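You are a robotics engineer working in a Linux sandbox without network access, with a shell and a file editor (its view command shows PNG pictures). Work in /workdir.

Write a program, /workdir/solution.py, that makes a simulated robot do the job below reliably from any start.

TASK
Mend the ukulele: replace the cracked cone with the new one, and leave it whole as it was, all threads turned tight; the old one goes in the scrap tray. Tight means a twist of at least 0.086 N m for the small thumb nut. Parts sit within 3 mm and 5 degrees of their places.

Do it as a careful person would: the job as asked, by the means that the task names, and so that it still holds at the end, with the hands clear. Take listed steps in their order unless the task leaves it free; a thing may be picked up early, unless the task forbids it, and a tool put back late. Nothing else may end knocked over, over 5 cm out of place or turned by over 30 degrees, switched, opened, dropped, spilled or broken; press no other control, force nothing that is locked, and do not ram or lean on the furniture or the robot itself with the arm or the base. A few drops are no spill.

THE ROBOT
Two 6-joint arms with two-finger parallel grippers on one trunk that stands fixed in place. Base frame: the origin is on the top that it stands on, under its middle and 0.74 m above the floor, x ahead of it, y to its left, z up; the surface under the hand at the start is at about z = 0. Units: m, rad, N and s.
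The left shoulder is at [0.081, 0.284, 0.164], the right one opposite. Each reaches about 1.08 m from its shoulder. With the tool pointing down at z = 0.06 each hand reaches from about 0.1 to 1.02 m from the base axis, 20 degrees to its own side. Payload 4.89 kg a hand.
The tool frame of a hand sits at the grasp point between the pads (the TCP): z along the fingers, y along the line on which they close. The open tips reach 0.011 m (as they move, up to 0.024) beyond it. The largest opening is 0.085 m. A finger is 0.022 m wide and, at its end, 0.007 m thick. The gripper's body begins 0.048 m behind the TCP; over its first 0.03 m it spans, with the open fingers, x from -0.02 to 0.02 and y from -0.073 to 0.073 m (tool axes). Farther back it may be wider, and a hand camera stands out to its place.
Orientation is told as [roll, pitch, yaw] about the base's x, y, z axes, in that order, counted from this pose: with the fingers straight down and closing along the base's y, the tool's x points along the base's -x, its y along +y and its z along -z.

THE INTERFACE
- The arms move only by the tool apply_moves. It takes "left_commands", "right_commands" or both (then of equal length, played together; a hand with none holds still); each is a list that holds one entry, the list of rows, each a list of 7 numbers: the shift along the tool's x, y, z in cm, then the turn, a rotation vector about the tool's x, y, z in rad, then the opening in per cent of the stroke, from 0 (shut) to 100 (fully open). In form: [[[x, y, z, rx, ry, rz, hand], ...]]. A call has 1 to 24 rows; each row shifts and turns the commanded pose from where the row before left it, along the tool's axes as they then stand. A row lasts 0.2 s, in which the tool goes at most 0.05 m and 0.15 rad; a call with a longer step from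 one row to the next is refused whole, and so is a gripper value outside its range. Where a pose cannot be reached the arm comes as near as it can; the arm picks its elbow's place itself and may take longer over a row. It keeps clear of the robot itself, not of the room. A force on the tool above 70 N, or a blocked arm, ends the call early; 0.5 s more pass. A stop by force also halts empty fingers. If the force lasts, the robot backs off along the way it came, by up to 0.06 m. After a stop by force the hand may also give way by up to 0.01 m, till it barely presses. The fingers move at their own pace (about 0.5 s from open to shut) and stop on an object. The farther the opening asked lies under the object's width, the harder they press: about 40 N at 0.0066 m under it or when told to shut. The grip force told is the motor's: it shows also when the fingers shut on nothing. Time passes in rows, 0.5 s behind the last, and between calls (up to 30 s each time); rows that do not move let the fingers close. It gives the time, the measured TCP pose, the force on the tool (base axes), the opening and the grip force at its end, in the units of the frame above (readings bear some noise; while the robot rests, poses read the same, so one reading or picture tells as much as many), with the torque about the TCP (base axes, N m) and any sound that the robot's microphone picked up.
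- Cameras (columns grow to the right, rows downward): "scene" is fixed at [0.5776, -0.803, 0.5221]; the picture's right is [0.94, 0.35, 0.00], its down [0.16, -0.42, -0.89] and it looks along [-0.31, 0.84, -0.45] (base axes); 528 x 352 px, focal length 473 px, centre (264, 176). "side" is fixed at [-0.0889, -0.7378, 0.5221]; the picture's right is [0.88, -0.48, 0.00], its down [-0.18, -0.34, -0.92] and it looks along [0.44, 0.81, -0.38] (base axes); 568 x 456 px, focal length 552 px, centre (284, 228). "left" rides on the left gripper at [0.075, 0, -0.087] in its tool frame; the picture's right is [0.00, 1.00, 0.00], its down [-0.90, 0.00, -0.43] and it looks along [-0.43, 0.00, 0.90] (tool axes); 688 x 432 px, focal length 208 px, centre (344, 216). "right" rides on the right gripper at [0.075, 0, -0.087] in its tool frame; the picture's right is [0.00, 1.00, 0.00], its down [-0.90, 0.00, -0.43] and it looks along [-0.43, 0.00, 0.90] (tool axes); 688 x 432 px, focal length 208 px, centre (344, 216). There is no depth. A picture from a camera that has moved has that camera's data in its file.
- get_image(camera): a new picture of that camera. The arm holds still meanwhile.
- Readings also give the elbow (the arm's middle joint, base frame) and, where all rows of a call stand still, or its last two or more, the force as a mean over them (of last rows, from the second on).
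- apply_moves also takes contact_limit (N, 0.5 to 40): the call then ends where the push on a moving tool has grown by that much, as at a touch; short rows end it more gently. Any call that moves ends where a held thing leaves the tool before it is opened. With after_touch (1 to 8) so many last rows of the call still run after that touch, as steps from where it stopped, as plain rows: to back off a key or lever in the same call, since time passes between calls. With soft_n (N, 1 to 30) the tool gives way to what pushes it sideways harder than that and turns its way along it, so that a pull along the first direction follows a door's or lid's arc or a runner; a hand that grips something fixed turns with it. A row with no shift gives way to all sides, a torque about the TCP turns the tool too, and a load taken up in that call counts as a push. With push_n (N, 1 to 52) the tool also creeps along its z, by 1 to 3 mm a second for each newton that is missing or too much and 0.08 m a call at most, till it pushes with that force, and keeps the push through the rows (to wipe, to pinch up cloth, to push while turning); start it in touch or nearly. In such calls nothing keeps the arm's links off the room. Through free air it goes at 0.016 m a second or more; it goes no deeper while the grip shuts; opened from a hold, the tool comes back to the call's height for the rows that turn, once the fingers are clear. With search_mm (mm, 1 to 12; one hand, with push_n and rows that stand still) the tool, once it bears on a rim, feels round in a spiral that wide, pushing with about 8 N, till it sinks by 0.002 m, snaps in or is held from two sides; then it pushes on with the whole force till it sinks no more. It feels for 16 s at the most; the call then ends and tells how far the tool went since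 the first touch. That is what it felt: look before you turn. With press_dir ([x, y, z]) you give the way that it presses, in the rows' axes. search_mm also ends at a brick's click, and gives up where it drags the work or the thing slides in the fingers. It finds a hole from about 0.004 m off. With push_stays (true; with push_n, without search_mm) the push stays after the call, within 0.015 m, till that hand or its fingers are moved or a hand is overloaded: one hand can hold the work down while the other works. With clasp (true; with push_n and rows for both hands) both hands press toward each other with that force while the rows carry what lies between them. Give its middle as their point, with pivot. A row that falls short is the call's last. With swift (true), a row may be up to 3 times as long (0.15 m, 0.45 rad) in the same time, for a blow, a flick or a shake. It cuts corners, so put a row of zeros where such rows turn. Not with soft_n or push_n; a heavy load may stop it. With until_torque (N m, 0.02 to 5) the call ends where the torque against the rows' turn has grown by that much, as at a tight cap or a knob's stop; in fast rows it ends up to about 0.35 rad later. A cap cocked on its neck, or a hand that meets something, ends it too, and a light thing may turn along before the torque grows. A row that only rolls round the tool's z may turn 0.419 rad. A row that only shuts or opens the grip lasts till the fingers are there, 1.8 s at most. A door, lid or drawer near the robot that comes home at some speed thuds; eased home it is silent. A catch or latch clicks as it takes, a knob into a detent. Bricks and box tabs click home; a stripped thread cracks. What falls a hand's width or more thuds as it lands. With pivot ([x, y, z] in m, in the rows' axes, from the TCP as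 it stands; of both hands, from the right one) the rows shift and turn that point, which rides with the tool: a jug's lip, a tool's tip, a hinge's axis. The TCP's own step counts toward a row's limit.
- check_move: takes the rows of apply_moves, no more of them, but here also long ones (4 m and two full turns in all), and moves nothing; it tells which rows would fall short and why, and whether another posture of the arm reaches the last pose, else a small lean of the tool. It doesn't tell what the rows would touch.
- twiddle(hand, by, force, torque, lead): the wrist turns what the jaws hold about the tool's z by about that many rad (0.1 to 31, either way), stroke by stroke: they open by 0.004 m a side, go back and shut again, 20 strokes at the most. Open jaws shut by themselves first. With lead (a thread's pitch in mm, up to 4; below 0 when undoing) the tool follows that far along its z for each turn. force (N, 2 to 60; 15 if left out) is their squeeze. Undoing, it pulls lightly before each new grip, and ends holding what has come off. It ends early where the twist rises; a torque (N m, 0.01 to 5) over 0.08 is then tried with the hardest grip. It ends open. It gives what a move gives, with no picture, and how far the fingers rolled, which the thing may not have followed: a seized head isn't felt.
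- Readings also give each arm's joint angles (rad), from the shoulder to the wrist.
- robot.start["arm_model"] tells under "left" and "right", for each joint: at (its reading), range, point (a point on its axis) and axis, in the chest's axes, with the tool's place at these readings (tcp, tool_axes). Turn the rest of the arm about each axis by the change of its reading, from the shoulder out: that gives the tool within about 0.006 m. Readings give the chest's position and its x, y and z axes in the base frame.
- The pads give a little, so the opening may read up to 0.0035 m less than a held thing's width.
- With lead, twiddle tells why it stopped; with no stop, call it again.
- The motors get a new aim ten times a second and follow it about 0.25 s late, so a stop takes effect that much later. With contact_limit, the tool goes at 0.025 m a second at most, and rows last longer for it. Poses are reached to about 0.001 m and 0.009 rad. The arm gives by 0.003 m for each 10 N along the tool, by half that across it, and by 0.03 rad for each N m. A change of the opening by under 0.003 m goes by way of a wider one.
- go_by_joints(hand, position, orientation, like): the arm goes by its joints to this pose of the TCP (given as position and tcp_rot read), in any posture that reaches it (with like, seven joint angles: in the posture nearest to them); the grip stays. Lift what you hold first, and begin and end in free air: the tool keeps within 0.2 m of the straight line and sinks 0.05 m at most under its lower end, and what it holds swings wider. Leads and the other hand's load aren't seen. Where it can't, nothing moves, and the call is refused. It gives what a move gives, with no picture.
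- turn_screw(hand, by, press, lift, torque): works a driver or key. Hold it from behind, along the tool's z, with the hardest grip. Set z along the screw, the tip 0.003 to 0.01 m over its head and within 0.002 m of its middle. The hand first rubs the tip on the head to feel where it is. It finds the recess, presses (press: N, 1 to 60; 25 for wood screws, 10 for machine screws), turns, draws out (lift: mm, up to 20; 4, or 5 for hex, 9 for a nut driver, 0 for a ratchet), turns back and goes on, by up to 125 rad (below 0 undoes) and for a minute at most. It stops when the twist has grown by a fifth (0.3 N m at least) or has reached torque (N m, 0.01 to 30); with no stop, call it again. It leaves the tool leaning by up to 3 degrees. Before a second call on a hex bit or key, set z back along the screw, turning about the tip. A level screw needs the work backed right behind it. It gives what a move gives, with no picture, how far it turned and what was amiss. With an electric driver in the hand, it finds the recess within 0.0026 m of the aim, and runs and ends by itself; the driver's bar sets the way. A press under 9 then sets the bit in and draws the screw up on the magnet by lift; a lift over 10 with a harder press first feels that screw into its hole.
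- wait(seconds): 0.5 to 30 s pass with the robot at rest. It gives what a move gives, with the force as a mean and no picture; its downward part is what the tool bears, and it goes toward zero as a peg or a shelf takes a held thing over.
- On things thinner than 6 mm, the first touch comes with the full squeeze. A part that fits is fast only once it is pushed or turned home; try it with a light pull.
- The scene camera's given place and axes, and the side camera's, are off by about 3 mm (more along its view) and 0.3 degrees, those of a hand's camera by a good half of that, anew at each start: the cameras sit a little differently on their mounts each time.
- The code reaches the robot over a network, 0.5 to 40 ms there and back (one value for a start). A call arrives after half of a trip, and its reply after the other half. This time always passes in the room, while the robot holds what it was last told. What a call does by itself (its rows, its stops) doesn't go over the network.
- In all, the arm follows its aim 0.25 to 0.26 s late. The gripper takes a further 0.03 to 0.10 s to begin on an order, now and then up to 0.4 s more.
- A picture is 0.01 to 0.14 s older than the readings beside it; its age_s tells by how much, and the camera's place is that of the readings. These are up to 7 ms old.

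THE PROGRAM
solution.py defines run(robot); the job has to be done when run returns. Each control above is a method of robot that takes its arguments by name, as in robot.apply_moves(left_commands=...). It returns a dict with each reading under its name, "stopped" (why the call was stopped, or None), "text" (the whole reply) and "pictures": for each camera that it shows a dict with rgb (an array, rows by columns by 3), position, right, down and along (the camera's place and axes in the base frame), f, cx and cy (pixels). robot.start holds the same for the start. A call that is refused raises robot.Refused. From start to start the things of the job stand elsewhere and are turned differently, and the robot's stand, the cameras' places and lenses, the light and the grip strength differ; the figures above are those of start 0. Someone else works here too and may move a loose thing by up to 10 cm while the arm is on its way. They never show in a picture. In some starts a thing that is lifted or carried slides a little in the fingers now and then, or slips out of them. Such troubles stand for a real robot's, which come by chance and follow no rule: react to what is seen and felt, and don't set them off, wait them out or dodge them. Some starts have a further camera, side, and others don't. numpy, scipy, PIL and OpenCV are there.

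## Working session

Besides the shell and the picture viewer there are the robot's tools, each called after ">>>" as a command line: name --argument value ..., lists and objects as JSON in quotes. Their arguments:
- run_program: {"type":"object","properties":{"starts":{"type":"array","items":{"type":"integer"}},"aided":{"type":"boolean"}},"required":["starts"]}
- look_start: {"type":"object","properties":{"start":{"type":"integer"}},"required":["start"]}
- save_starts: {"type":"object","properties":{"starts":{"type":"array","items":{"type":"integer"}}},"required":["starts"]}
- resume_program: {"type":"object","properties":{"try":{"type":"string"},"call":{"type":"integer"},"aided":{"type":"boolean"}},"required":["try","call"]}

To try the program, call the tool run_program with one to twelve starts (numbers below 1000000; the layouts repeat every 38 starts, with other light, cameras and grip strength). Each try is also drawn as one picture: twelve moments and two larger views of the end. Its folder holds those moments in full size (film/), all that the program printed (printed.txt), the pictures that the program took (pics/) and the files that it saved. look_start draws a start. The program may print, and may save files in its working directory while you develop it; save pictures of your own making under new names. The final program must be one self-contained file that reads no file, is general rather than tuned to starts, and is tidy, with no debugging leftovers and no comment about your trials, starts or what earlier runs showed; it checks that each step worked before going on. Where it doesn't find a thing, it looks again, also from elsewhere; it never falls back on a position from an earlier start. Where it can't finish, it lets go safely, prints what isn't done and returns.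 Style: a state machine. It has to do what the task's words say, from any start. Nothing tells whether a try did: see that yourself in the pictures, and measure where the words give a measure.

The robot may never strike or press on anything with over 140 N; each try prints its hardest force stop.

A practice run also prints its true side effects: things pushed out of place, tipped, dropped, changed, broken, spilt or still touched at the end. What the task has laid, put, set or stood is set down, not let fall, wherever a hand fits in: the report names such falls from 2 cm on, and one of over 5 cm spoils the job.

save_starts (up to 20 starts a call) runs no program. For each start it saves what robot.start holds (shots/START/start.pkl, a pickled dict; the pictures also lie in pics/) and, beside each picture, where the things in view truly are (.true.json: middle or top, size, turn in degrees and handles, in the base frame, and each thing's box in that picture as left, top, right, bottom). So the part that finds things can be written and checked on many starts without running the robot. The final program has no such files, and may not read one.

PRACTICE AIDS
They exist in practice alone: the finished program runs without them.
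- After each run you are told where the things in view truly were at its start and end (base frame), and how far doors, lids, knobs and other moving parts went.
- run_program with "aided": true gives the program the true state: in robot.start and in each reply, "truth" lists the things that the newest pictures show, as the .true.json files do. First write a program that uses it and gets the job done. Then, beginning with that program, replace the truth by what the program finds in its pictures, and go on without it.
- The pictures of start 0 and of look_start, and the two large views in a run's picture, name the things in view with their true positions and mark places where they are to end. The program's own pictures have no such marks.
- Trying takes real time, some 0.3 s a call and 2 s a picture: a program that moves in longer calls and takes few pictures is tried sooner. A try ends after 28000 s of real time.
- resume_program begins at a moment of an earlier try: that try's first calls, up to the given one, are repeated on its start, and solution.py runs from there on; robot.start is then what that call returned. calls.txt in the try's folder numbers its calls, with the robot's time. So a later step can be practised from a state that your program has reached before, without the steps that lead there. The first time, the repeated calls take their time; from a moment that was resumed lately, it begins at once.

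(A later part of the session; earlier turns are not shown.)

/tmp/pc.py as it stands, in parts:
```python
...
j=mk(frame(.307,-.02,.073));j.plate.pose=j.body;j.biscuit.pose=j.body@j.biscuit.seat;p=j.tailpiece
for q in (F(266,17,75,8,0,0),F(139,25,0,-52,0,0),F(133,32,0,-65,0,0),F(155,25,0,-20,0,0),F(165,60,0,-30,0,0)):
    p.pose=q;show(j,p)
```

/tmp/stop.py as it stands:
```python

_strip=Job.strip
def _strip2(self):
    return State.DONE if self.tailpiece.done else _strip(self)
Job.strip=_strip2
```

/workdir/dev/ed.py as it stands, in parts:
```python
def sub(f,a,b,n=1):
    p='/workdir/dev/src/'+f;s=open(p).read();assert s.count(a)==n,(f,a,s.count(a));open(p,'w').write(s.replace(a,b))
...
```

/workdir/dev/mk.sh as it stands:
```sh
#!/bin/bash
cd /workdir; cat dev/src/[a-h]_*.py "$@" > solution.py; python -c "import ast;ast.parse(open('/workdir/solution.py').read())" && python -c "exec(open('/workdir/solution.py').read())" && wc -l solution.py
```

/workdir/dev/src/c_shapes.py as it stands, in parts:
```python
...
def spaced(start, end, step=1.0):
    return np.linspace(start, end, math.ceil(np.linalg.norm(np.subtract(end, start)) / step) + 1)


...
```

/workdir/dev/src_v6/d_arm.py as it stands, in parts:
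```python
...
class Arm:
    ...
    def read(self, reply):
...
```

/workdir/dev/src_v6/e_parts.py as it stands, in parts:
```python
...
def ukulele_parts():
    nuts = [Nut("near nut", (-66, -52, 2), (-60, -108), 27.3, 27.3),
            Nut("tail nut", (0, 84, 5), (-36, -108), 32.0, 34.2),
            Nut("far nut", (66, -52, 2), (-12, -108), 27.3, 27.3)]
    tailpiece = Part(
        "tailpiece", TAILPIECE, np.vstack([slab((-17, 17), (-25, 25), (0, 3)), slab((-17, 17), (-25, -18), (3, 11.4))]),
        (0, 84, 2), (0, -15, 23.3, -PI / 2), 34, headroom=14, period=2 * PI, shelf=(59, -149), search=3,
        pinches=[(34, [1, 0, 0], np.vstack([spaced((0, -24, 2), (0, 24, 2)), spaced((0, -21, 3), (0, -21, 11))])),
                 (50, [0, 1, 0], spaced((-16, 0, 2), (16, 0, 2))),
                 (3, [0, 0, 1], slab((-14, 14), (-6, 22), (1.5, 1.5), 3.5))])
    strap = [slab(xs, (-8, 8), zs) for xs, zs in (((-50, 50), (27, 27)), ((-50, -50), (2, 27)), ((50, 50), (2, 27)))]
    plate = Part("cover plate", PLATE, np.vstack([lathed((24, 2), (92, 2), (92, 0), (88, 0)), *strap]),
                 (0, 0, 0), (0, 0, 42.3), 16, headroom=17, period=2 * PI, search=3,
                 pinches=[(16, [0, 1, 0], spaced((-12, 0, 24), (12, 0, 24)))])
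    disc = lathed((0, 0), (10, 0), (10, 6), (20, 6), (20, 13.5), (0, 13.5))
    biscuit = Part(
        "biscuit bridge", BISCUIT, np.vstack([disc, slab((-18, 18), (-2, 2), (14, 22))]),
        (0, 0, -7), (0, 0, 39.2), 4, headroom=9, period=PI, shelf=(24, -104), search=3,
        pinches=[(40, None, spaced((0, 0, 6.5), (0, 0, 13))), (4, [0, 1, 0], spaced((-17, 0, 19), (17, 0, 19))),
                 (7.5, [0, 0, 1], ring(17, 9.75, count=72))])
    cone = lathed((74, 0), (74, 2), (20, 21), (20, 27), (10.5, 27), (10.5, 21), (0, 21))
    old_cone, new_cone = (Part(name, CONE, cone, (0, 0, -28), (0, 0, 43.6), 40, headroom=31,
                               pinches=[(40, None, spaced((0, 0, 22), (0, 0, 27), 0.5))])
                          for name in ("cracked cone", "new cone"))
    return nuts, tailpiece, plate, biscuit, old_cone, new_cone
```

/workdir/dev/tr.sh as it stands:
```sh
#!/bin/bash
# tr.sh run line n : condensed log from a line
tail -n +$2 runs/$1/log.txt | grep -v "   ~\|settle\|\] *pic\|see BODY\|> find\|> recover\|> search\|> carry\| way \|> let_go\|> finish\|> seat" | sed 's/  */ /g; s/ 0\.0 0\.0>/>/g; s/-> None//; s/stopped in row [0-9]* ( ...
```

```bash
cd /workdir; n=$(grep -n "===== strip" runs/025_start120/log.txt | head -1 | cut -d: -f1); dev/tr.sh 025_start120 $n 50 170
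```

```text
[994 c66] ===== strip 1
[1037 c92] resolve tailpiece (. . . .) [153.0, 30.0, 7.0] -> (<151.4 30.6 0.0|-36> 0.6743) TRUE(151 31 f0 y-36 t0)
[1037 c92] find tailpiece  <151.4 30.6 0.0|-36>TRUE(151 31 f0 y-36 t0)
[1037 c92] > pick tailpiece <365.7 -167.5 73.0|0>
[1037 c92] choose_grip tailpiece <365.7 -167.5 73.0|0> -> (<142.7 36.9 21.8|-36 0.2 0.0> 0.0500 True) 
[1061 c97] feel_to <142.7 36.9 21.8|-36 0.2 0.0> 4.0000 0.0020 -> False <142.5 36.7 21.8|-36 0.1 0.1> F[0.3, -0.8, -0.2] gap62.4
[1063 c98] shut  <140.9 35.8 27.1|-36 -0.2 -0.1> F[-6.2, -0.1, 17.3] gap9.2
[1063 c98] !! TROUBLE pick the fingers missed the tailpiece
[1066 c100] ===== strip 2
[1109 c127] resolve tailpiece (. . . .) [157.0, 49.0, 5.0] -> (<156.6 50.2 0.0|-36> 0.6726) TRUE(157 50 f0 y-35 t0)
[1109 c127] find tailpiece  <156.6 50.2 0.0|-36>TRUE(157 50 f0 y-35 t0)
[1109 c127] > pick tailpiece <365.7 -167.5 73.0|0>
[1109 c127] choose_grip tailpiece <365.7 -167.5 73.0|0> -> (<144.5 58.9 21.8|144 -1.0 0.0> 0.0500 True) 
[1135 c132] feel_to <144.5 58.9 21.8|144 -1.0 0.0> 4.0000 0.0020 -> False <143.8 59.2 22.4|144 -1.1 0.2> F[-0.3, -0.8, 0.7] gap62.6
[1138 c136] shut  <143.5 58.5 27.1|145 -0.5 0.0> F[-6.7, -0.2, 14.1] gap9.5
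[1138 c136] !! TROUBLE pick the fingers missed the tailpiece
[1141 c138] ===== strip 3
[1199 c181] calibrate  <305.6 -18.7 73.0|0>
[1218 c193] resolve tailpiece (. . . .) [157.0, 75.0, 4.0] -> (<156.8 74.9 0.0|-35> 0.8100) TRUE(157 75 f0 y-35 t0)
[1218 c193] find tailpiece  <156.8 74.9 0.0|-35>TRUE(157 75 f0 y-35 t0)
[1218 c193] > pick tailpiece <365.7 -167.5 73.0|0>
[1218 c193] choose_grip tailpiece <365.7 -167.5 73.0|0> -> (<146.2 82.2 21.6|145 0.7 0.0> 0.0500 True) 
[1238 c198] feel_to <146.2 82.2 21.6|145 0.7 0.0> 4.0000 0.0020 -> False <145.7 82.6 19.8|145 0.6 0.0> F[-0.4, 0.3, 0.2] gap62.4
[1240 c200] shut  <146.4 82.1 21.3|145 0.9 0.0> F[-0.9, 0.9, -0.1] gap50.9
[1240 c200] take tailpiece <-12.6 0.0 -21.8|180 0.7 0.0> 0.0500  <-12.6 0.0 -21.8|180 0.7 0.0>
[1240 c200] > stand_up
[1240 c200] > set_down <365.6 -167.3 73.0|0> <352.7 -167.4 94.6|-180 0.7 0.0>
[1262 c206] feel_to <352.7 -167.4 102.6|-180 0.7 0.0> 3.0000 0.0030 -> False <352.6 -167.7 102.2|-180 0.7 -0.2> F[0.2, 0.3, -0.9] gap50.9
[1264 c207] feel_to <352.7 -167.4 86.6|-180 0.7 0.0> -> True <353.1 -167.5 94.1|-180 0.7 -0.2> F[-0.8, 0.1, 0.3] gap50.9
[1264 c207] lower <352.7 -167.4 94.6|-180 0.7 0.0> 0.0080 -> -0.0005 <-12.6 0.0 -21.8|180 0.7 0.0>
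[1266 c209] ===== strip 4
[1293 c223] see TAILPIECE <365.4 -167.2 73.0|1> s0.92 TRUE(366 -167 f73 y0 t0)
[1293 c223] find tailpiece  <365.4 -167.2 73.0|1>TRUE(366 -167 f73 y0 t0)
[1293 c223] > withdraw
```

```bash
cd /workdir; python - <<'E'
exec(open('dev/ed.py').read())
sub('e_parts.py','''                 (50, [0, 1, 0], spaced((-16, 0, 2), (16, 0, 2))),
''','''                 (50, [0, 1, 0], spaced((-16, 0, 1), (16, 0, 1))),
                 (8.5, [0, 1, 0], spaced((-8, -21, 6), (8, -21, 6))),
''')
E
sed -i 's/F(165,60,0,-30,0,0))/F(165,60,0,-30,0,0),F(151,31,0,-36,0,0),F(175,25,6,0,0,0),F(175,-60,6,90,0,0),F(175,-60,6,-90,0,0))/' /tmp/pc.py
python /tmp/pc.py 2>&1 | grep "^tailpiece" | cut -c1-190
python dev/res2.py x "for n in j.nuts: n.done,n.threaded,n.pose=True,False,j.body@n.shelf
j.tailpiece.astray=True
j.run(State.STRIP)" /tmp/stop.py
```

```text
tailpiece left [348.82, -81.99, 98.3] [-88.0, 0.0, 0.0] 0.034 False held [-15.0, 0.0, -23.3] [90.0, 0.0, 0.0] 
tailpiece left [248.39, -175.61, 97.05] [-146.0, 0.01, 0.0] 0.034 True held [-5.92, 0.0, -24.06] [-90.0, 0.0, 0.01] 
tailpiece left [319.25, -138.96, 104.29] [173.0, -0.04, 0.0] 0.0085 True held [0.09, -21.0, -29.29] [180.0, -0.04, 0.0] 
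tailpiece left [266.76, 11.62, 99.1] [98.0, -0.31, -0.0] 0.034 True held [5.3, 0.0, -24.13] [-90.0, 0.0, -0.31] 
tailpiece left [127.18, 15.77, 23.3] [-142.0, 0.0, 0.0] 0.034 False held [-15.0, 0.0, -23.3] [90.0, 0.0, 0.0] 
tailpiece left [119.41, 25.66, 23.3] [-155.0, 0.0, 0.0] 0.034 False held [-15.0, 0.0, -23.3] [90.0, 0.0, 0.0] 
tailpiece left [150.92, 4.14, 27.92] [160.0, 0.01, 0.0] 0.0085 True held [3.31, -21.0, -27.92] [180.0, 0.01, 0.0] 
tailpiece left [152.37, 43.04, 27.77] [-30.0, 0.04, 0.0] 0.0085 True held [2.48, 21.0, -27.77] [-0.0, -0.04, -0.0] 
tailpiece left [140.07, 12.98, 28.56] [144.0, -0.03, -0.0] 0.0085 True held [1.73, -21.0, -28.56] [180.0, -0.03, 0.0] 
tailpiece left [169.95, 4.0, 33.58] [180.0, -0.68, 0.0] 0.0085 True held [-5.37, -21.0, -27.52] [180.0, -0.68, 0.0] 
tailpiece left [166.25, -60.0, 29.74] [180.0, 0.28, 0.0] 0.034 True held [-8.64, -0.0, -23.78] [-90.0, 0.0, 0.28] 
tailpiece left [160.0, -60.0, 29.3] [0.0, 0.0, 0.0] 0.034 False held [15.0, -0.0, -23.3] [-90.0, 0.0, 0.0] 
1955 solution.py
```

>>> resume_program --try "022_start120" --call 311 --aided true

```text
start 120: the program ran to its end; ended at 1168 s after 168 calls; force stops 0; side effects: none; picture: runs/026_start120/film.png
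truly, at the start (base frame, m): new cone middle [0.211, 0.258, 0.014], turned 99.0 degrees; biscuit bridge middle [0.307, -0.02, 0.077], turned -90.0 degrees; cover plate middle [0.307, -0.02, 0.086], turned -90.0 degrees; tailpiece middle [0.307, 0.064, 0.081], turned -90.0 degrees; small thumb nut middle [0.307, 0.064, 0.086], turned -90.0 degrees; small thumb nut middle [0.373, -0.072, 0.083], turned -90.0 degrees; small thumb nut middle [0.241, -0.072, 0.083], turned -90.0 degrees; cracked cone middle [0.307, -0.02, 0.059], turned -90.0 degrees; scrap tray top [0.549, 0.214, 0.004], turned -105.0 degrees; leaflet middle [0.605, -0.195, 0.133], turned -92.0 degrees; scrap tray middle [0.549, 0.214, 0.018], turned -105.0 degrees; resonator ukulele middle [0.307, -0.218, 0.047], turned -90.0 degrees
truly, at the end (base frame, m): new cone middle [0.211, 0.258, 0.014], turned 99.0 degrees; biscuit bridge middle [0.306, -0.019, 0.077], turned -90.0 degrees; cover plate middle [0.306, -0.019, 0.086], turned -89.0 degrees; tailpiece middle [0.366, -0.168, 0.079], turned -90.0 degrees; small thumb nut middle [0.272, -0.127, 0.081], turned -90.0 degrees; small thumb nut middle [0.293, -0.127, 0.081], turned -88.0 degrees; small thumb nut middle [0.247, -0.128, 0.081], turned -73.0 degrees; cracked cone middle [0.306, -0.019, 0.059], turned -90.0 degrees; resonator ukulele middle [0.307, -0.217, 0.047], turned -90.0 degrees; leaflet middle [0.605, -0.195, 0.133], turned -92.0 degrees
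The ukulele is mended.
```

```bash
cd /workdir; n=$(grep -n "===== strip" runs/026_start120/log.txt | head -1 | cut -d: -f1); dev/tr.sh 026_start120 $n 20 170; sed -i 's/_SEED=2/_SEED=3/' dev/inject.py; dev/mk.sh dev/hook.py dev/inject.py; cp -r dev/src dev/src_v7
```

```text
[999 c66] ===== strip 1
[1041 c92] resolve tailpiece (. . . .) [153.0, 30.0, 5.0] -> (<151.4 30.6 0.0|-35> 0.6179) TRUE(151 31 f0 y-36 t0)
[1070 c106] resolve tailpiece (. . . .) [202.0, 55.0, 85.0] -> (<151.4 30.7 0.0|-36> 0.5355) TRUE(151 31 f0 y-36 t0)
[1097 c119] resolve tailpiece (. . . .) [169.0, 36.0, 45.0] -> (<151.5 30.5 0.0|-35> 0.6380) TRUE(151 31 f0 y-36 t0)
[1097 c119] find tailpiece  <151.5 30.5 0.0|-35>TRUE(151 31 f0 y-36 t0)
[1097 c119] > pick tailpiece <365.7 -167.3 73.0|0>
[1097 c119] choose_grip tailpiece <365.7 -167.3 73.0|0> -> (<143.4 10.5 27.6|145 -0.1 0.0> 0.0085 True) 
[1124 c125] feel_to <143.4 10.5 27.6|145 -0.1 0.0> 4.0000 0.0020 -> False <144.3 10.6 28.0|144 0.2 -0.0> F[0.7, 0.1, 0.9] gap20.0
[1132 c135] shut  <143.7 10.3 27.5|144 -0.2 0.2> F[-0.6, -0.4, -0.7] gap8.9
[1132 c135] take tailpiece <5.0 -21.0 -27.6|180 -0.1 0.0> 0.0085  <5.0 -21.0 -27.6|180 -0.1 0.0>
[1132 c135] > stand_up
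[1132 c135] > set_down <365.7 -167.3 73.0|0> <370.9 -188.3 100.6|-180 -0.1 0.0>
[1152 c140] feel_to <370.9 -188.3 108.6|-180 -0.1 0.0> 3.0000 0.0030 -> False <371.1 -188.2 108.6|-180 0.1 0.1> F[0.7, 0.2, -1.1] gap8.9
[1155 c141] feel_to <370.9 -188.3 92.6|-180 -0.1 0.0> -> True <371.2 -188.5 102.4|-180 0.1 0.1> F[-0.3, -0.1, 0.9] gap8.9
[1155 c141] lower <370.9 -188.3 100.6|-180 -0.1 0.0> 0.0080 -> 0.0018 <5.0 -21.0 -27.6|180 -0.1 0.0>
[1157 c143] ===== strip 2
[1162 c147] see TAILPIECE <365.6 -167.9 73.0|0> s0.93 TRUE(366 -168 f73 y0 t0)
[1162 c147] find tailpiece  <365.6 -167.9 73.0|0>TRUE(366 -168 f73 y0 t0)
[1162 c147] > withdraw
1957 solution.py
```

>>> run_program --starts '[125,126,127,128,129,130,131,132,133,134,135,136]' --aided true

```text
start 125: the program ran to its end; ended at 2236 s after 1021 calls; force stops 0; side effects: none; picture: runs/027_start125/film.png
truly, at the start (base frame, m): new cone middle [0.139, 0.224, 0.014], turned 3.0 degrees; biscuit bridge middle [0.307, -0.02, 0.077], turned -90.0 degrees; cover plate middle [0.307, -0.02, 0.086], turned -90.0 degrees; tailpiece middle [0.307, 0.064, 0.081], turned -90.0 degrees; small thumb nut middle [0.307, 0.064, 0.086], turned -90.0 degrees; small thumb nut middle [0.373, -0.072, 0.083], turned -90.0 degrees; small thumb nut middle [0.241, -0.072, 0.083], turned -90.0 degrees; cracked cone middle [0.307, -0.02, 0.059], turned -90.0 degrees; scrap tray top [0.442, 0.247, 0.004], turned -82.0 degrees; leaflet middle [0.587, -0.251, 0.133], turned -87.0 degrees; scrap tray middle [0.442, 0.247, 0.018], turned -82.0 degrees; resonator ukulele middle [0.307, -0.218, 0.047], turned -90.0 degrees
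truly, at the end (base frame, m): new cone middle [0.303, -0.017, 0.059], turned 4.0 degrees; biscuit bridge middle [0.302, -0.018, 0.077], turned -89.0 degrees; cover plate middle [0.302, -0.018, 0.086], turned -89.0 degrees; tailpiece middle [0.301, 0.066, 0.081], turned -89.0 degrees; small thumb nut middle [0.301, 0.066, 0.085], turned -136.0 degrees; small thumb nut middle [0.37, -0.068, 0.082], turned -131.0 degrees; small thumb nut middle [0.238, -0.071, 0.082], turned 167.0 degrees; cracked cone middle [0.442, 0.247, 0.018], turned -90.0 degrees; scrap tray top [0.442, 0.247, 0.004], turned -82.0 degrees; resonator ukulele middle [0.307, -0.216, 0.047], turned -89.0 degrees
While trying to take off the thumb nuts: the part left the fingers (injected).
While trying to take off the thumb nuts: the part left the fingers (injected).
While trying to take off the tailpiece, the cover plate and the biscuit bridge: the part left the fingers (injected).
While trying to fit the new cone, the biscuit bridge, the cover plate and the tailpiece: the part left the fingers (injected).
While trying to fit the new cone, the biscuit bridge, the cover plate and the tailpiece: the part left the fingers (injected).
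The ukulele is mended.

start 126: the program ran to its end; ended at 2451 s after 1171 calls; force stops 0; side effects: none; picture: runs/027_start126/film.png
truly, at the start (base frame, m): new cone middle [0.303, 0.323, 0.014], turned 16.0 degrees; biscuit bridge middle [0.307, -0.02, 0.077], turned -90.0 degrees; cover plate middle [0.307, -0.02, 0.086], turned -90.0 degrees; tailpiece middle [0.307, 0.064, 0.081], turned -90.0 degrees; small thumb nut middle [0.307, 0.064, 0.086], turned -90.0 degrees; small thumb nut middle [0.373, -0.072, 0.083], turned -90.0 degrees; small thumb nut middle [0.241, -0.072, 0.083], turned -90.0 degrees; cracked cone middle [0.307, -0.02, 0.059], turned -90.0 degrees; scrap tray top [0.511, 0.219, 0.004], turned -92.0 degrees; leaflet middle [0.582, -0.123, 0.133], turned -97.0 degrees; resonator ukulele middle [0.307, -0.218, 0.047], turned -90.0 degrees; scrap tray middle [0.511, 0.219, 0.018], turned -92.0 degrees
truly, at the end (base frame, m): new cone middle [0.303, -0.018, 0.059], turned 16.0 degrees; biscuit bridge middle [0.303, -0.018, 0.077], turned -89.0 degrees; cover plate middle [0.304, -0.018, 0.086], turned -89.0 degrees; tailpiece middle [0.301, 0.067, 0.081], turned -92.0 degrees; small thumb nut middle [0.302, 0.067, 0.085], turned 61.0 degrees; small thumb nut middle [0.371, -0.068, 0.082], turned -140.0 degrees; small thumb nut middle [0.238, -0.07, 0.082], turned -120.0 degrees; cracked cone middle [0.511, 0.219, 0.018], turned -89.0 degrees; scrap tray top [0.511, 0.219, 0.004], turned -92.0 degrees; resonator ukulele middle [0.307, -0.215, 0.047], turned -89.0 degrees; leaflet middle [0.582, -0.123, 0.133], turned -97.0 degrees
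While trying to take off the thumb nuts: the part left the fingers (injected).
While trying to take off the tailpiece, the cover plate and the biscuit bridge: the part left the fingers (injected).
While trying to put the cracked cone in the scrap tray: the part left the fingers (injected).
While trying to fit the new cone, the biscuit bridge, the cover plate and the tailpiece: the part left the fingers (injected).
While trying to fit and tighten the thumb nuts: the part left the fingers (injected).
While trying to fit and tighten the thumb nuts: the part left the fingers (injected).
The ukulele is mended.

start 127: the program ran to its end; ended at 2231 s after 985 calls; force stops 0; side effects: none; picture: runs/027_start127/film.png
truly, at the start (base frame, m): new cone middle [0.084, 0.224, 0.014], turned -80.0 degrees; biscuit bridge middle [0.307, -0.02, 0.077], turned -90.0 degrees; cover plate middle [0.307, -0.02, 0.086], turned -90.0 degrees; tailpiece middle [0.307, 0.064, 0.081], turned -90.0 degrees; small thumb nut middle [0.307, 0.064, 0.086], turned -90.0 degrees; small thumb nut middle [0.373, -0.072, 0.083], turned -90.0 degrees; small thumb nut middle [0.241, -0.072, 0.083], turned -90.0 degrees; cracked cone middle [0.307, -0.02, 0.059], turned -90.0 degrees; scrap tray top [0.441, 0.276, 0.004], turned -76.0 degrees; leaflet middle [0.564, -0.103, 0.133], turned -95.0 degrees; scrap tray middle [0.441, 0.276, 0.018], turned -76.0 degrees; resonator ukulele middle [0.307, -0.218, 0.047], turned -90.0 degrees
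truly, at the end (base frame, m): new cone middle [0.303, -0.017, 0.059], turned -77.0 degrees; biscuit bridge middle [0.303, -0.017, 0.077], turned -89.0 degrees; cover plate middle [0.302, -0.018, 0.086], turned -88.0 degrees; tailpiece middle [0.3, 0.066, 0.081], turned -89.0 degrees; small thumb nut middle [0.301, 0.066, 0.085], turned -80.0 degrees; small thumb nut middle [0.37, -0.068, 0.082], turned 44.0 degrees; small thumb nut middle [0.238, -0.071, 0.082], turned -138.0 degrees; cracked cone middle [0.44, 0.277, 0.018], turned -89.0 degrees; scrap tray top [0.441, 0.276, 0.004], turned -76.0 degrees; resonator ukulele middle [0.308, -0.216, 0.047], turned -89.0 degrees; leaflet middle [0.564, -0.103, 0.133], turned -95.0 degrees
While trying to take off the thumb nuts: the part left the fingers (injected).
While trying to take off the tailpiece, the cover plate and the biscuit bridge: the part left the fingers (injected).
While trying to take off the tailpiece, the cover plate and the biscuit bridge: the part left the fingers (injected).
While trying to fit the new cone, the biscuit bridge, the cover plate and the tailpiece: the part left the fingers (injected).
While trying to fit the new cone, the biscuit bridge, the cover plate and the tailpiece: the part left the fingers (injected).
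While trying to fit the new cone, the biscuit bridge, the cover plate and the tailpiece: the part left the fingers (injected).
While trying to fit and tighten the thumb nuts: the part left the fingers (injected).
The ukulele is mended.

start 128: the program ran to its end; ended at 2679 s after 1356 calls; force stops 0; side effects: none; picture: runs/027_start128/film.png
truly, at the start (base frame, m): new cone middle [0.228, 0.292, 0.014], turned -173.0 degrees; biscuit bridge middle [0.307, -0.02, 0.077], turned -90.0 degrees; cover plate middle [0.307, -0.02, 0.086], turned -90.0 degrees; tailpiece middle [0.307, 0.064, 0.081], turned -90.0 degrees; small thumb nut middle [0.307, 0.064, 0.086], turned -90.0 degrees; small thumb nut middle [0.373, -0.072, 0.083], turned -90.0 degrees; small thumb nut middle [0.241, -0.072, 0.083], turned -90.0 degrees; cracked cone middle [0.307, -0.02, 0.059], turned -90.0 degrees; scrap tray top [0.516, 0.251, 0.004], turned -74.0 degrees; leaflet middle [0.618, -0.151, 0.133], turned -93.0 degrees; scrap tray middle [0.516, 0.251, 0.018], turned -74.0 degrees; resonator ukulele middle [0.307, -0.218, 0.047], turned -90.0 degrees
truly, at the end (base frame, m): new cone middle [0.302, -0.018, 0.059], turned -171.0 degrees; biscuit bridge middle [0.302, -0.018, 0.077], turned -89.0 degrees; cover plate middle [0.302, -0.018, 0.086], turned -88.0 degrees; tailpiece middle [0.3, 0.066, 0.081], turned -90.0 degrees; small thumb nut middle [0.301, 0.066, 0.085], turned -114.0 degrees; small thumb nut middle [0.37, -0.068, 0.082], turned -136.0 degrees; small thumb nut middle [0.238, -0.071, 0.082], turned -133.0 degrees; cracked cone middle [0.514, 0.251, 0.018], turned -90.0 degrees; scrap tray top [0.516, 0.251, 0.004], turned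 -74.0 degrees; resonator ukulele middle [0.308, -0.216, 0.047], turned -89.0 degrees; leaflet middle [0.618, -0.151, 0.133], turned -93.0 degrees
While trying to take off the tailpiece, the cover plate and the biscuit bridge: the part left the fingers (injected).
While trying to take off the tailpiece, the cover plate and the biscuit bridge: the cover plate was not found.
While trying to take off the tailpiece, the cover plate and the biscuit bridge: the cover plate was not found.
While trying to take off the tailpiece, the cover plate and the biscuit bridge: the cover plate was not found.
While trying to take off the tailpiece, the cover plate and the biscuit bridge: the part left the fingers (injected).
While trying to fit and tighten the thumb nuts: the part left the fingers (injected).
The ukulele is mended.

start 129: the program ran to its end; ended at 2312 s after 1021 calls; force stops 0; side effects: none; picture: runs/027_start129/film.png
truly, at the start (base frame, m): new cone middle [0.223, 0.301, 0.014], turned -117.0 degrees; biscuit bridge middle [0.307, -0.02, 0.077], turned -90.0 degrees; cover plate middle [0.307, -0.02, 0.086], turned -90.0 degrees; tailpiece middle [0.307, 0.064, 0.081], turned -90.0 degrees; small thumb nut middle [0.307, 0.064, 0.086], turned -90.0 degrees; small thumb nut middle [0.373, -0.072, 0.083], turned -90.0 degrees; small thumb nut middle [0.241, -0.072, 0.083], turned -90.0 degrees; cracked cone middle [0.307, -0.02, 0.059], turned -90.0 degrees; scrap tray top [0.472, 0.247, 0.004], turned -89.0 degrees; leaflet middle [0.609, -0.161, 0.133], turned -85.0 degrees; resonator ukulele middle [0.307, -0.218, 0.047], turned -90.0 degrees; scrap tray middle [0.472, 0.247, 0.018], turned -89.0 degrees
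truly, at the end (base frame, m): new cone middle [0.303, -0.017, 0.059], turned -112.0 degrees; biscuit bridge middle [0.303, -0.017, 0.077], turned -89.0 degrees; cover plate middle [0.304, -0.018, 0.086], turned -88.0 degrees; tailpiece middle [0.302, 0.067, 0.081], turned -88.0 degrees; small thumb nut middle [0.302, 0.067, 0.085], turned -142.0 degrees; small thumb nut middle [0.372, -0.067, 0.082], turned -158.0 degrees; small thumb nut middle [0.239, -0.07, 0.082], turned -140.0 degrees; cracked cone middle [0.473, 0.246, 0.018], turned -90.0 degrees; scrap tray top [0.472, 0.247, 0.004], turned -89.0 degrees; resonator ukulele middle [0.309, -0.215, 0.047], turned -88.0 degrees; leaflet middle [0.609, -0.161, 0.133], turned -85.0 degrees
While trying to put the cracked cone in the scrap tray: the part left the fingers (injected).
While trying to fit the new cone, the biscuit bridge, the cover plate and the tailpiece: the part left the fingers (injected).
While trying to fit the new cone, the biscuit bridge, the cover plate and the tailpiece: the part left the fingers (injected).
While trying to fit the new cone, the biscuit bridge, the cover plate and the tailpiece: the part left the fingers (injected).
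The ukulele is mended.

start 130: the program ran to its end; ended at 2369 s after 1050 calls; force stops 0; side effects: none; picture: runs/027_start130/film.png
truly, at the start (base frame, m): new cone middle [0.112, 0.196, 0.014], turned -8.0 degrees; biscuit bridge middle [0.307, -0.02, 0.077], turned -90.0 degrees; cover plate middle [0.307, -0.02, 0.086], turned -90.0 degrees; tailpiece middle [0.307, 0.064, 0.081], turned -90.0 degrees; small thumb nut middle [0.307, 0.064, 0.086], turned -90.0 degrees; small thumb nut middle [0.373, -0.072, 0.083], turned -90.0 degrees; small thumb nut middle [0.241, -0.072, 0.083], turned -90.0 degrees; cracked cone middle [0.307, -0.02, 0.059], turned -90.0 degrees; scrap tray top [0.457, 0.257, 0.004], turned -73.0 degrees; leaflet middle [0.564, -0.206, 0.133], turned -93.0 degrees; scrap tray middle [0.457, 0.257, 0.018], turned -73.0 degrees; resonator ukulele middle [0.307, -0.218, 0.047], turned -90.0 degrees
truly, at the end (base frame, m): new cone middle [0.303, -0.017, 0.059], turned -8.0 degrees; biscuit bridge middle [0.304, -0.017, 0.077], turned 91.0 degrees; cover plate middle [0.304, -0.018, 0.086], turned -89.0 degrees; tailpiece middle [0.302, 0.067, 0.081], turned -89.0 degrees; small thumb nut middle [0.302, 0.067, 0.085], turned -141.0 degrees; small thumb nut middle [0.371, -0.068, 0.082], turned -136.0 degrees; small thumb nut middle [0.238, -0.07, 0.082], turned -127.0 degrees; cracked cone middle [0.456, 0.258, 0.018], turned -85.0 degrees; scrap tray top [0.457, 0.257, 0.004], turned -73.0 degrees; resonator ukulele middle [0.307, -0.215, 0.047], turned -89.0 degrees; leaflet middle [0.564, -0.206, 0.133], turned -93.0 degrees
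While trying to take off the tailpiece, the cover plate and the biscuit bridge: the part left the fingers (injected).
While trying to take off the tailpiece, the cover plate and the biscuit bridge: the fingers missed the tailpiece.
While trying to take off the tailpiece, the cover plate and the biscuit bridge: the part left the fingers (injected).
While trying to take off the tailpiece, the cover plate and the biscuit bridge: the fingers did not get round the biscuit bridge.
While trying to take off the tailpiece, the cover plate and the biscuit bridge: the fingers did not get round the biscuit bridge.
While trying to take off the tailpiece, the cover plate and the biscuit bridge: the fingers did not get round the biscuit bridge.
While trying to fit the new cone, the biscuit bridge, the cover plate and the tailpiece: the part left the fingers (injected).
The ukulele is mended.

start 131: the program ran to its end; ended at 2502 s after 1139 calls; force stops 0; side effects: none; picture: runs/027_start131/film.png
truly, at the start (base frame, m): new cone middle [0.133, 0.254, 0.014], turned 96.0 degrees; biscuit bridge middle [0.307, -0.02, 0.077], turned -90.0 degrees; cover plate middle [0.307, -0.02, 0.086], turned -90.0 degrees; tailpiece middle [0.307, 0.064, 0.081], turned -90.0 degrees; small thumb nut middle [0.307, 0.064, 0.086], turned -90.0 degrees; small thumb nut middle [0.373, -0.072, 0.083], turned -90.0 degrees; small thumb nut middle [0.241, -0.072, 0.083], turned -90.0 degrees; cracked cone middle [0.307, -0.02, 0.059], turned -90.0 degrees; scrap tray top [0.502, 0.238, 0.004], turned -63.0 degrees; leaflet middle [0.572, -0.213, 0.133], turned -87.0 degrees; resonator ukulele middle [0.307, -0.218, 0.047], turned -90.0 degrees; scrap tray middle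 [0.502, 0.238, 0.018], turned -63.0 degrees
truly, at the end (base frame, m): new cone middle [0.304, -0.017, 0.059], turned 97.0 degrees; biscuit bridge middle [0.304, -0.017, 0.077], turned -90.0 degrees; cover plate middle [0.304, -0.018, 0.086], turned -89.0 degrees; tailpiece middle [0.303, 0.067, 0.081], turned -89.0 degrees; small thumb nut middle [0.302, 0.067, 0.085], turned -138.0 degrees; small thumb nut middle [0.371, -0.068, 0.082], turned -136.0 degrees; small thumb nut middle [0.238, -0.07, 0.082], turned -138.0 degrees; cracked cone middle [0.502, 0.239, 0.018], turned -90.0 degrees; scrap tray top [0.502, 0.238, 0.004], turned -63.0 degrees; resonator ukulele middle [0.307, -0.215, 0.047], turned -89.0 degrees; leaflet middle [0.572, -0.213, 0.133], turned -87.0 degrees
While trying to take off the tailpiece, the cover plate and the biscuit bridge: the part left the fingers (injected).
While trying to take off the tailpiece, the cover plate and the biscuit bridge: the fingers missed the tailpiece.
While trying to take off the tailpiece, the cover plate and the biscuit bridge: the fingers missed the tailpiece.
While trying to take off the tailpiece, the cover plate and the biscuit bridge: the fingers missed the tailpiece.
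While trying to take off the tailpiece, the cover plate and the biscuit bridge: the part left the fingers (injected).
While trying to take off the tailpiece, the cover plate and the biscuit bridge: the part left the fingers (injected).
While trying to put the cracked cone in the scrap tray: the part left the fingers (injected).
While trying to fit the new cone, the biscuit bridge, the cover plate and the tailpiece: the part left the fingers (injected).
While trying to fit and tighten the thumb nuts: the part left the fingers (injected).
While trying to fit and tighten the thumb nuts: something is in the way of the left hand.
While trying to fit and tighten the thumb nuts: something is in the way of the left hand.
While trying to fit and tighten the thumb nuts: something is in the way of the left hand.
While trying to fit and tighten the thumb nuts: something is in the way of the left hand.
The ukulele is mended.

start 132: the program ran to its end; ended at 2344 s after 1048 calls; force stops 0; side effects: none; picture: runs/027_start132/film.png
truly, at the start (base frame, m): new cone middle [0.115, 0.192, 0.014], turned -122.0 degrees; biscuit bridge middle [0.357, 0.03, 0.077], turned -90.0 degrees; cover plate middle [0.357, 0.03, 0.086], turned -90.0 degrees; tailpiece middle [0.357, 0.114, 0.081], turned -90.0 degrees; small thumb nut middle [0.357, 0.114, 0.086], turned -90.0 degrees; small thumb nut middle [0.423, -0.022, 0.083], turned -90.0 degrees; small thumb nut middle [0.291, -0.022, 0.083], turned -90.0 degrees; cracked cone middle [0.357, 0.03, 0.059], turned -90.0 degrees; scrap tray top [0.447, 0.278, 0.004], turned -83.0 degrees; leaflet middle [0.626, -0.07, 0.133], turned -88.0 degrees; scrap tray middle [0.447, 0.278, 0.018], turned -83.0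 degrees; resonator ukulele middle [0.357, -0.168, 0.047], turned -90.0 degrees
truly, at the end (base frame, m): new cone middle [0.353, 0.033, 0.059], turned -122.0 degrees; biscuit bridge middle [0.352, 0.032, 0.077], turned -89.0 degrees; cover plate middle [0.353, 0.032, 0.086], turned -89.0 degrees; tailpiece middle [0.352, 0.116, 0.081], turned -88.0 degrees; small thumb nut middle [0.351, 0.116, 0.085], turned -55.0 degrees; small thumb nut middle [0.42, -0.018, 0.082], turned -117.0 degrees; small thumb nut middle [0.288, -0.021, 0.082], turned -125.0 degrees; cracked cone middle [0.446, 0.279, 0.018], turned -77.0 degrees; scrap tray top [0.447, 0.278, 0.004], turned -83.0 degrees; resonator ukulele middle [0.357, -0.165, 0.047], turned -89.0 degrees; leaflet middle [0.626, -0.07, 0.133], turned -88.0 degrees
While trying to take off the thumb nuts: the part left the fingers (injected).
While trying to put the cracked cone in the scrap tray: the part left the fingers (injected).
While trying to fit the new cone, the biscuit bridge, the cover plate and the tailpiece: the part left the fingers (injected).
While trying to fit and tighten the thumb nuts: the part left the fingers (injected).
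The ukulele is mended.

start 133: the program ran to its end; ended at 2463 s after 1193 calls; force stops 0; side effects: none; picture: runs/027_start133/film.png
truly, at the start (base frame, m): new cone middle [0.036, 0.189, 0.014], turned -171.0 degrees; biscuit bridge middle [0.257, -0.02, 0.077], turned -90.0 degrees; cover plate middle [0.257, -0.02, 0.086], turned -90.0 degrees; tailpiece middle [0.257, 0.064, 0.081], turned -90.0 degrees; small thumb nut middle [0.257, 0.064, 0.086], turned -90.0 degrees; small thumb nut middle [0.323, -0.072, 0.083], turned -90.0 degrees; small thumb nut middle [0.191, -0.072, 0.083], turned -90.0 degrees; cracked cone middle [0.257, -0.02, 0.059], turned -90.0 degrees; scrap tray top [0.372, 0.26, 0.004], turned -117.0 degrees; leaflet middle [0.515, -0.213, 0.133], turned -85.0 degrees; resonator ukulele middle [0.257, -0.218, 0.047], turned -90.0 degrees; scrap tray middle [0.372, 0.26, 0.018], turned -117.0 degrees
truly, at the end (base frame, m): new cone middle [0.255, -0.017, 0.059], turned -166.0 degrees; biscuit bridge middle [0.255, -0.017, 0.077], turned -90.0 degrees; cover plate middle [0.257, -0.017, 0.086], turned -90.0 degrees; tailpiece middle [0.255, 0.067, 0.081], turned -89.0 degrees; small thumb nut middle [0.256, 0.068, 0.085], turned 49.0 degrees; small thumb nut middle [0.323, -0.068, 0.082], turned -130.0 degrees; small thumb nut middle [0.19, -0.068, 0.082], turned -127.0 degrees; cracked cone middle [0.371, 0.261, 0.018], turned -90.0 degrees; scrap tray top [0.372, 0.26, 0.004], turned -117.0 degrees; resonator ukulele middle [0.257, -0.214, 0.047], turned -90.0 degrees; leaflet middle [0.515, -0.213, 0.133], turned -85.0 degrees
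While trying to take off the thumb nuts: the part left the fingers (injected).
While trying to take off the tailpiece, the cover plate and the biscuit bridge: the part left the fingers (injected).
While trying to take off the tailpiece, the cover plate and the biscuit bridge: the part left the fingers (injected).
While trying to put the cracked cone in the scrap tray: the part left the fingers (injected).
While trying to fit the new cone, the biscuit bridge, the cover plate and the tailpiece: the part left the fingers (injected).
While trying to fit the new cone, the biscuit bridge, the cover plate and the tailpiece: the part left the fingers (injected).
While trying to fit and tighten the thumb nuts: the part left the fingers (injected).
While trying to fit and tighten the thumb nuts: the part left the fingers (injected).
The ukulele is mended.

start 134: the program ran to its end; ended at 2252 s after 1007 calls; force stops 0; side effects: none; picture: runs/027_start134/film.png
truly, at the start (base frame, m): new cone middle [0.172, 0.253, 0.014], turned 157.0 degrees; biscuit bridge middle [0.307, -0.02, 0.077], turned -90.0 degrees; cover plate middle [0.307, -0.02, 0.086], turned -90.0 degrees; tailpiece middle [0.307, 0.064, 0.081], turned -90.0 degrees; small thumb nut middle [0.307, 0.064, 0.086], turned -90.0 degrees; small thumb nut middle [0.373, -0.072, 0.083], turned -90.0 degrees; small thumb nut middle [0.241, -0.072, 0.083], turned -90.0 degrees; cracked cone middle [0.307, -0.02, 0.059], turned -90.0 degrees; scrap tray top [0.514, 0.232, 0.004], turned -66.0 degrees; leaflet middle [0.565, -0.143, 0.133], turned -93.0 degrees; resonator ukulele middle [0.307, -0.218, 0.047], turned -90.0 degrees; scrap tray middle [0.514, 0.232, 0.018], turned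 -66.0 degrees
truly, at the end (base frame, m): new cone middle [0.303, -0.019, 0.059], turned 158.0 degrees; biscuit bridge middle [0.304, -0.02, 0.077], turned -90.0 degrees; cover plate middle [0.304, -0.02, 0.086], turned -89.0 degrees; tailpiece middle [0.302, 0.064, 0.081], turned -89.0 degrees; small thumb nut middle [0.303, 0.064, 0.085], turned -134.0 degrees; small thumb nut middle [0.371, -0.07, 0.082], turned 40.0 degrees; small thumb nut middle [0.239, -0.073, 0.082], turned 31.0 degrees; cracked cone middle [0.514, 0.232, 0.018], turned -90.0 degrees; scrap tray top [0.514, 0.232, 0.004], turned -66.0 degrees; resonator ukulele middle [0.308, -0.218, 0.047], turned -89.0 degrees; leaflet middle [0.565, -0.143, 0.133], turned -93.0 degrees
While trying to put the cracked cone in the scrap tray: the part left the fingers (injected).
While trying to fit the new cone, the biscuit bridge, the cover plate and the tailpiece: the part left the fingers (injected).
While trying to fit and tighten the thumb nuts: the part left the fingers (injected).
While trying to fit and tighten the thumb nuts: the part left the fingers.
While trying to fit and tighten the thumb nuts: the near nut left the fingers.
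The ukulele is mended.

start 135: the program ran to its end; ended at 2169 s after 885 calls; force stops 0; side effects: none; picture: runs/027_start135/film.png
truly, at the start (base frame, m): new cone middle [0.27, 0.293, 0.014], turned 74.0 degrees; biscuit bridge middle [0.357, 0.03, 0.077], turned -90.0 degrees; cover plate middle [0.357, 0.03, 0.086], turned -90.0 degrees; tailpiece middle [0.357, 0.114, 0.081], turned -90.0 degrees; small thumb nut middle [0.357, 0.114, 0.086], turned -90.0 degrees; small thumb nut middle [0.423, -0.022, 0.083], turned -90.0 degrees; small thumb nut middle [0.291, -0.022, 0.083], turned -90.0 degrees; cracked cone middle [0.357, 0.03, 0.059], turned -90.0 degrees; scrap tray top [0.575, 0.273, 0.004], turned -79.0 degrees; leaflet middle [0.635, -0.123, 0.133], turned -82.0 degrees; resonator ukulele middle [0.357, -0.168, 0.047], turned -90.0 degrees; scrap tray middle [0.575, 0.273, 0.018], turned -79.0 degrees
truly, at the end (base frame, m): new cone middle [0.352, 0.033, 0.059], turned 75.0 degrees; biscuit bridge middle [0.352, 0.032, 0.077], turned -89.0 degrees; cover plate middle [0.353, 0.032, 0.086], turned -89.0 degrees; tailpiece middle [0.351, 0.116, 0.081], turned -88.0 degrees; small thumb nut middle [0.351, 0.116, 0.085], turned 41.0 degrees; small thumb nut middle [0.42, -0.018, 0.082], turned -136.0 degrees; small thumb nut middle [0.288, -0.021, 0.082], turned -123.0 degrees; cracked cone middle [0.574, 0.272, 0.018], turned -89.0 degrees; scrap tray top [0.575, 0.273, 0.004], turned -79.0 degrees; resonator ukulele middle [0.358, -0.166, 0.047], turned -89.0 degrees; leaflet middle [0.635, -0.123, 0.133], turned -82.0 degrees
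While trying to take off the tailpiece, the cover plate and the biscuit bridge: the part left the fingers (injected).
While trying to fit the new cone, the biscuit bridge, the cover plate and the tailpiece: the part left the fingers (injected).
While trying to fit the new cone, the biscuit bridge, the cover plate and the tailpiece: the part left the fingers (injected).
The ukulele is mended.

start 136: the program ran to its end; ended at 2570 s after 1269 calls; force stops 0; side effects: none; picture: runs/027_start136/film.png
truly, at the start (base frame, m): new cone middle [0.013, 0.184, 0.014], turned 98.0 degrees; biscuit bridge middle [0.257, -0.02, 0.077], turned -90.0 degrees; cover plate middle [0.257, -0.02, 0.086], turned -90.0 degrees; tailpiece middle [0.257, 0.064, 0.081], turned -90.0 degrees; small thumb nut middle [0.257, 0.064, 0.086], turned -90.0 degrees; small thumb nut middle [0.323, -0.072, 0.083], turned -90.0 degrees; small thumb nut middle [0.191, -0.072, 0.083], turned -90.0 degrees; cracked cone middle [0.257, -0.02, 0.059], turned -90.0 degrees; scrap tray top [0.476, 0.217, 0.004], turned -105.0 degrees; leaflet middle [0.541, -0.177, 0.133], turned -93.0 degrees; scrap tray middle [0.476, 0.217, 0.018], turned -105.0 degrees; resonator ukulele middle [0.257, -0.218, 0.047], turned -90.0 degrees
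truly, at the end (base frame, m): new cone middle [0.254, -0.016, 0.059], turned 101.0 degrees; biscuit bridge middle [0.254, -0.017, 0.077], turned -89.0 degrees; cover plate middle [0.254, -0.017, 0.086], turned -89.0 degrees; tailpiece middle [0.252, 0.067, 0.081], turned -89.0 degrees; small thumb nut middle [0.252, 0.067, 0.085], turned 131.0 degrees; small thumb nut middle [0.321, -0.068, 0.082], turned -138.0 degrees; small thumb nut middle [0.188, -0.07, 0.082], turned -53.0 degrees; cracked cone middle [0.475, 0.217, 0.018], turned -89.0 degrees; scrap tray top [0.476, 0.217, 0.004], turned -105.0 degrees; resonator ukulele middle [0.257, -0.215, 0.047], turned -89.0 degrees; leaflet middle [0.541, -0.177, 0.133], turned -93.0 degrees
While trying to take off the thumb nuts: the part left the fingers (injected).
While trying to take off the thumb nuts: the part left the fingers (injected).
While trying to take off the tailpiece, the cover plate and the biscuit bridge: the part left the fingers (injected).
While trying to take off the tailpiece, the cover plate and the biscuit bridge: the part left the fingers.
While trying to fit the new cone, the biscuit bridge, the cover plate and the tailpiece: the part left the fingers (injected).
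While trying to fit the new cone, the biscuit bridge, the cover plate and the tailpiece: the part left the fingers (injected).
While trying to fit the new cone, the biscuit bridge, the cover plate and the tailpiece: the part left the fingers.
While trying to fit and tighten the thumb nuts: the part left the fingers (injected).
The ukulele is mended.
```

```bash
cd /workdir; for r in 128; do n=$(grep -n "INJECT" runs/027_start$r/log.txt | head -1 | cut -d: -f1); dev/tr.sh 027_start$r $n 32 170 | grep -v "> pick\|feel_to"; done; echo ======; n=$(grep -n "INJECT" runs/027_start131/log.txt | head -1 | cut -d: -f1); dev/tr.sh 027_start131 $n 45 170 | grep -v "> pick\|resolve\|====="
```

```text
[823 c270] INJECT ('cover plate', False) <289.3 -5.5 96.3|0 0.0 -0.1>
[825 c272] !! TROUBLE carry the part left the fingers (injected)
[825 c272] ===== strip 2
[881 c307] resolve cover plate (. . . .) [292.0, 9.0, 95.0] -> (<278.4 -2.0 91.6|1 -11.6 4.5> 0.3706) TRUE(288 2 f72 y2 t7)
[923 c334] resolve cover plate (. . . .) [292.0, 3.0, 91.0] -> (<275.9 3.2 90.0|-1 -14.5 -3.3> 0.3453) TRUE(288 2 f72 y2 t7)
[944 c343] !! TROUBLE search the cover plate was not found
[944 c343] ===== strip 3
[993 c374] resolve cover plate (. . . .) [288.0, 7.0, 96.0] -> (<281.3 6.1 91.6|4 -7.4 -10.2> 0.3889) TRUE(288 2 f72 y2 t7)
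[1036 c401] resolve cover plate (. . . .) [293.0, 4.0, 89.0] -> (<296.1 -3.7 85.0|3 3.7 6.3> 0.4105) TRUE(288 2 f72 y2 t7)
[1054 c409] !! TROUBLE search the cover plate was not found
[1054 c409] ===== strip 4
[1103 c440] resolve cover plate (. . . .) [292.0, 6.0, 94.0] -> (<281.8 6.3 91.3|4 -6.8 -10.3> 0.3811) TRUE(288 2 f72 y2 t7)
[1145 c467] resolve cover plate (. . . .) [291.0, 6.0, 93.0] -> (<281.7 6.2 91.1|4 -6.9 -10.2> 0.3911) TRUE(288 2 f72 y2 t7)
[1163 c475] !! TROUBLE search the cover plate was not found
[1163 c475] ===== strip 5
[1212 c506] resolve cover plate (. . . .) [289.0, 5.0, 94.0] -> (<289.0 1.9 85.5|2 -6.4 -2.3> 0.7717) TRUE(288 2 f72 y2 t7)
[1212 c506] find cover plate  <289.0 1.9 85.5|2 -6.4 -2.3>TRUE(288 2 f72 y2 t7)
[1230 c514] choose_grip cover plate <95.0 165.0 0.0|0> -> (<284.3 3.4 127.5|2 -6.4 -2.3> 0.0160 False) 
[1247 c526] shut  <284.0 3.6 127.8|2 -6.3 -2.6> F[-0.9, -0.3, 3.0] gap16.0
[1247 c526] take cover plate <0.0 0.0 -42.3|-0> 0.0160  <0.0 0.0 -42.3|-0>
[1247 c526] > set_down <95.0 165.0 0.0|0>
[1269 c536] lower <95.0 165.0 42.3|0 0.0 -0.0> 0.0080 -> 0.0009 <0.0 0.0 -42.3|-0>
[1271 c538] ===== strip 6
[1273 c541] see PLATE <95.4 164.9 0.0|1> s0.95 TRUE(95 165 f0 y1 t0)
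[1273 c541] find cover plate  <95.4 164.9 0.0|1>TRUE(95 165 f0 y1 t0)
[1273 c541] ===== strip 1
[1297 c553] see BISCUIT <304.2 -14.9 66.0|1> s0.94 TRUE(304 -15 f66 y1 t0)
[1297 c553] find biscuit bridge  <304.2 -14.9 66.0|1>TRUE(304 -15 f66 y1 t0)
======
[685 c156] INJECT ('far nut', False) <293.4 -127.2 78.9|0 0.2 -0.0>
[687 c158] INJECT: caught again
[688 c159] feel_to <294.0 -127.2 92.3|0> -> True <293.5 -127.1 106.1|0 0.2 -0.0> F[-1.2, -0.1, 0.1] gap17.9
[688 c159] lower <294.0 -127.2 100.3|0> 0.0080 -> 0.0058 <0.0 0.0 -27.3|0>
[692 c164] see NUT <294.1 -127.4 73.0|0> s0.89 TRUE(294 -127 f73 y1 t0)
[692 c164] find far nut  <294.1 -127.4 73.0|0>TRUE(294 -127 f73 y1 t0)
[697 c168] see TAILPIECE <304.3 65.0 75.0|1> s0.89 TRUE(304 65 f75 y0 t0)
[697 c168] find tailpiece  <304.3 65.0 75.0|1>TRUE(304 65 f75 y0 t0)
[697 c168] choose_grip tailpiece <365.0 -166.8 73.0|0> -> (<304.5 50.0 98.3|-89> 0.0340 False) 
[699 c171] see TAILPIECE <304.4 65.2 75.0|-0> s0.84 TRUE(304 65 f75 y0 t0)
[701 c172] feel_to <304.3 50.2 98.3|-90> 4.0000 0.0020 -> False <304.3 50.0 99.5|-90 0.3 0.2> F[0.1, 0.6, 0.0] gap45.9
[703 c173] shut  <304.3 50.3 99.6|-90 0.2 0.3> F[-0.1, -0.5, 2.9] gap33.8
[703 c174] see TAILPIECE <304.0 65.6 75.0|-0> s0.88 TRUE(304 65 f75 y0 t0)
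[703 c174] take tailpiece <-15.2 -0.4 -24.6|89 0.3 -0.2> 0.0340  <-15.2 -0.4 -24.6|89 0.3 -0.2>
[703 c174] > set_down <365.1 -166.9 73.0|1>
[708 c176] INJECT ('tailpiece', False) <263.1 12.7 107.0|-0>
[710 c178] !! TROUBLE carry the part left the fingers (injected)
[802 c231] find tailpiece  <263.2 16.7 75.0|-3>TRUE(263 16 f75 y-3 t0)
[802 c231] choose_grip tailpiece <365.1 -166.9 73.0|1> -> (<264.3 36.5 98.9|87 0.1 0.0> 0.0340 True) 
[816 c235] feel_to <264.3 36.5 98.9|87 0.1 0.0> 4.0000 0.0020 -> False <264.3 37.4 98.7|87 0.2 0.3> F[0.1, 1.1, 0.8] gap46.7
[824 c244] shut  <264.3 35.7 101.7|87 0.3 -0.2> F[-1.3, -0.2, 8.9] gap0.0
[824 c244] !! TROUBLE pick the fingers missed the tailpiece
[871 c273] find tailpiece  <260.0 16.1 75.0|-2>TRUE(260 16 f75 y-3 t0)
[871 c273] choose_grip tailpiece <365.1 -166.9 73.0|1> -> (<260.4 24.5 98.7|88 0.4 0.0> 0.0340 True) 
[889 c276] feel_to <260.4 24.5 98.7|88 0.4 0.0> 4.0000 0.0020 -> False <260.0 24.4 98.8|87 0.7 -0.4> F[0.2, 0.0, -0.5] gap46.5
[890 c277] shut  <260.1 24.3 101.7|87 0.6 -0.4> F[-0.4, 1.1, 8.2] gap0.0
[890 c277] !! TROUBLE pick the fingers missed the tailpiece
[964 c319] find tailpiece  <261.7 14.9 75.0|0>TRUE(262 15 f75 y0 t0)
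[964 c319] choose_grip tailpiece <365.1 -166.9 73.0|1> -> (<261.7 11.0 98.7|90 0.1 0.0> 0.0340 True) 
```

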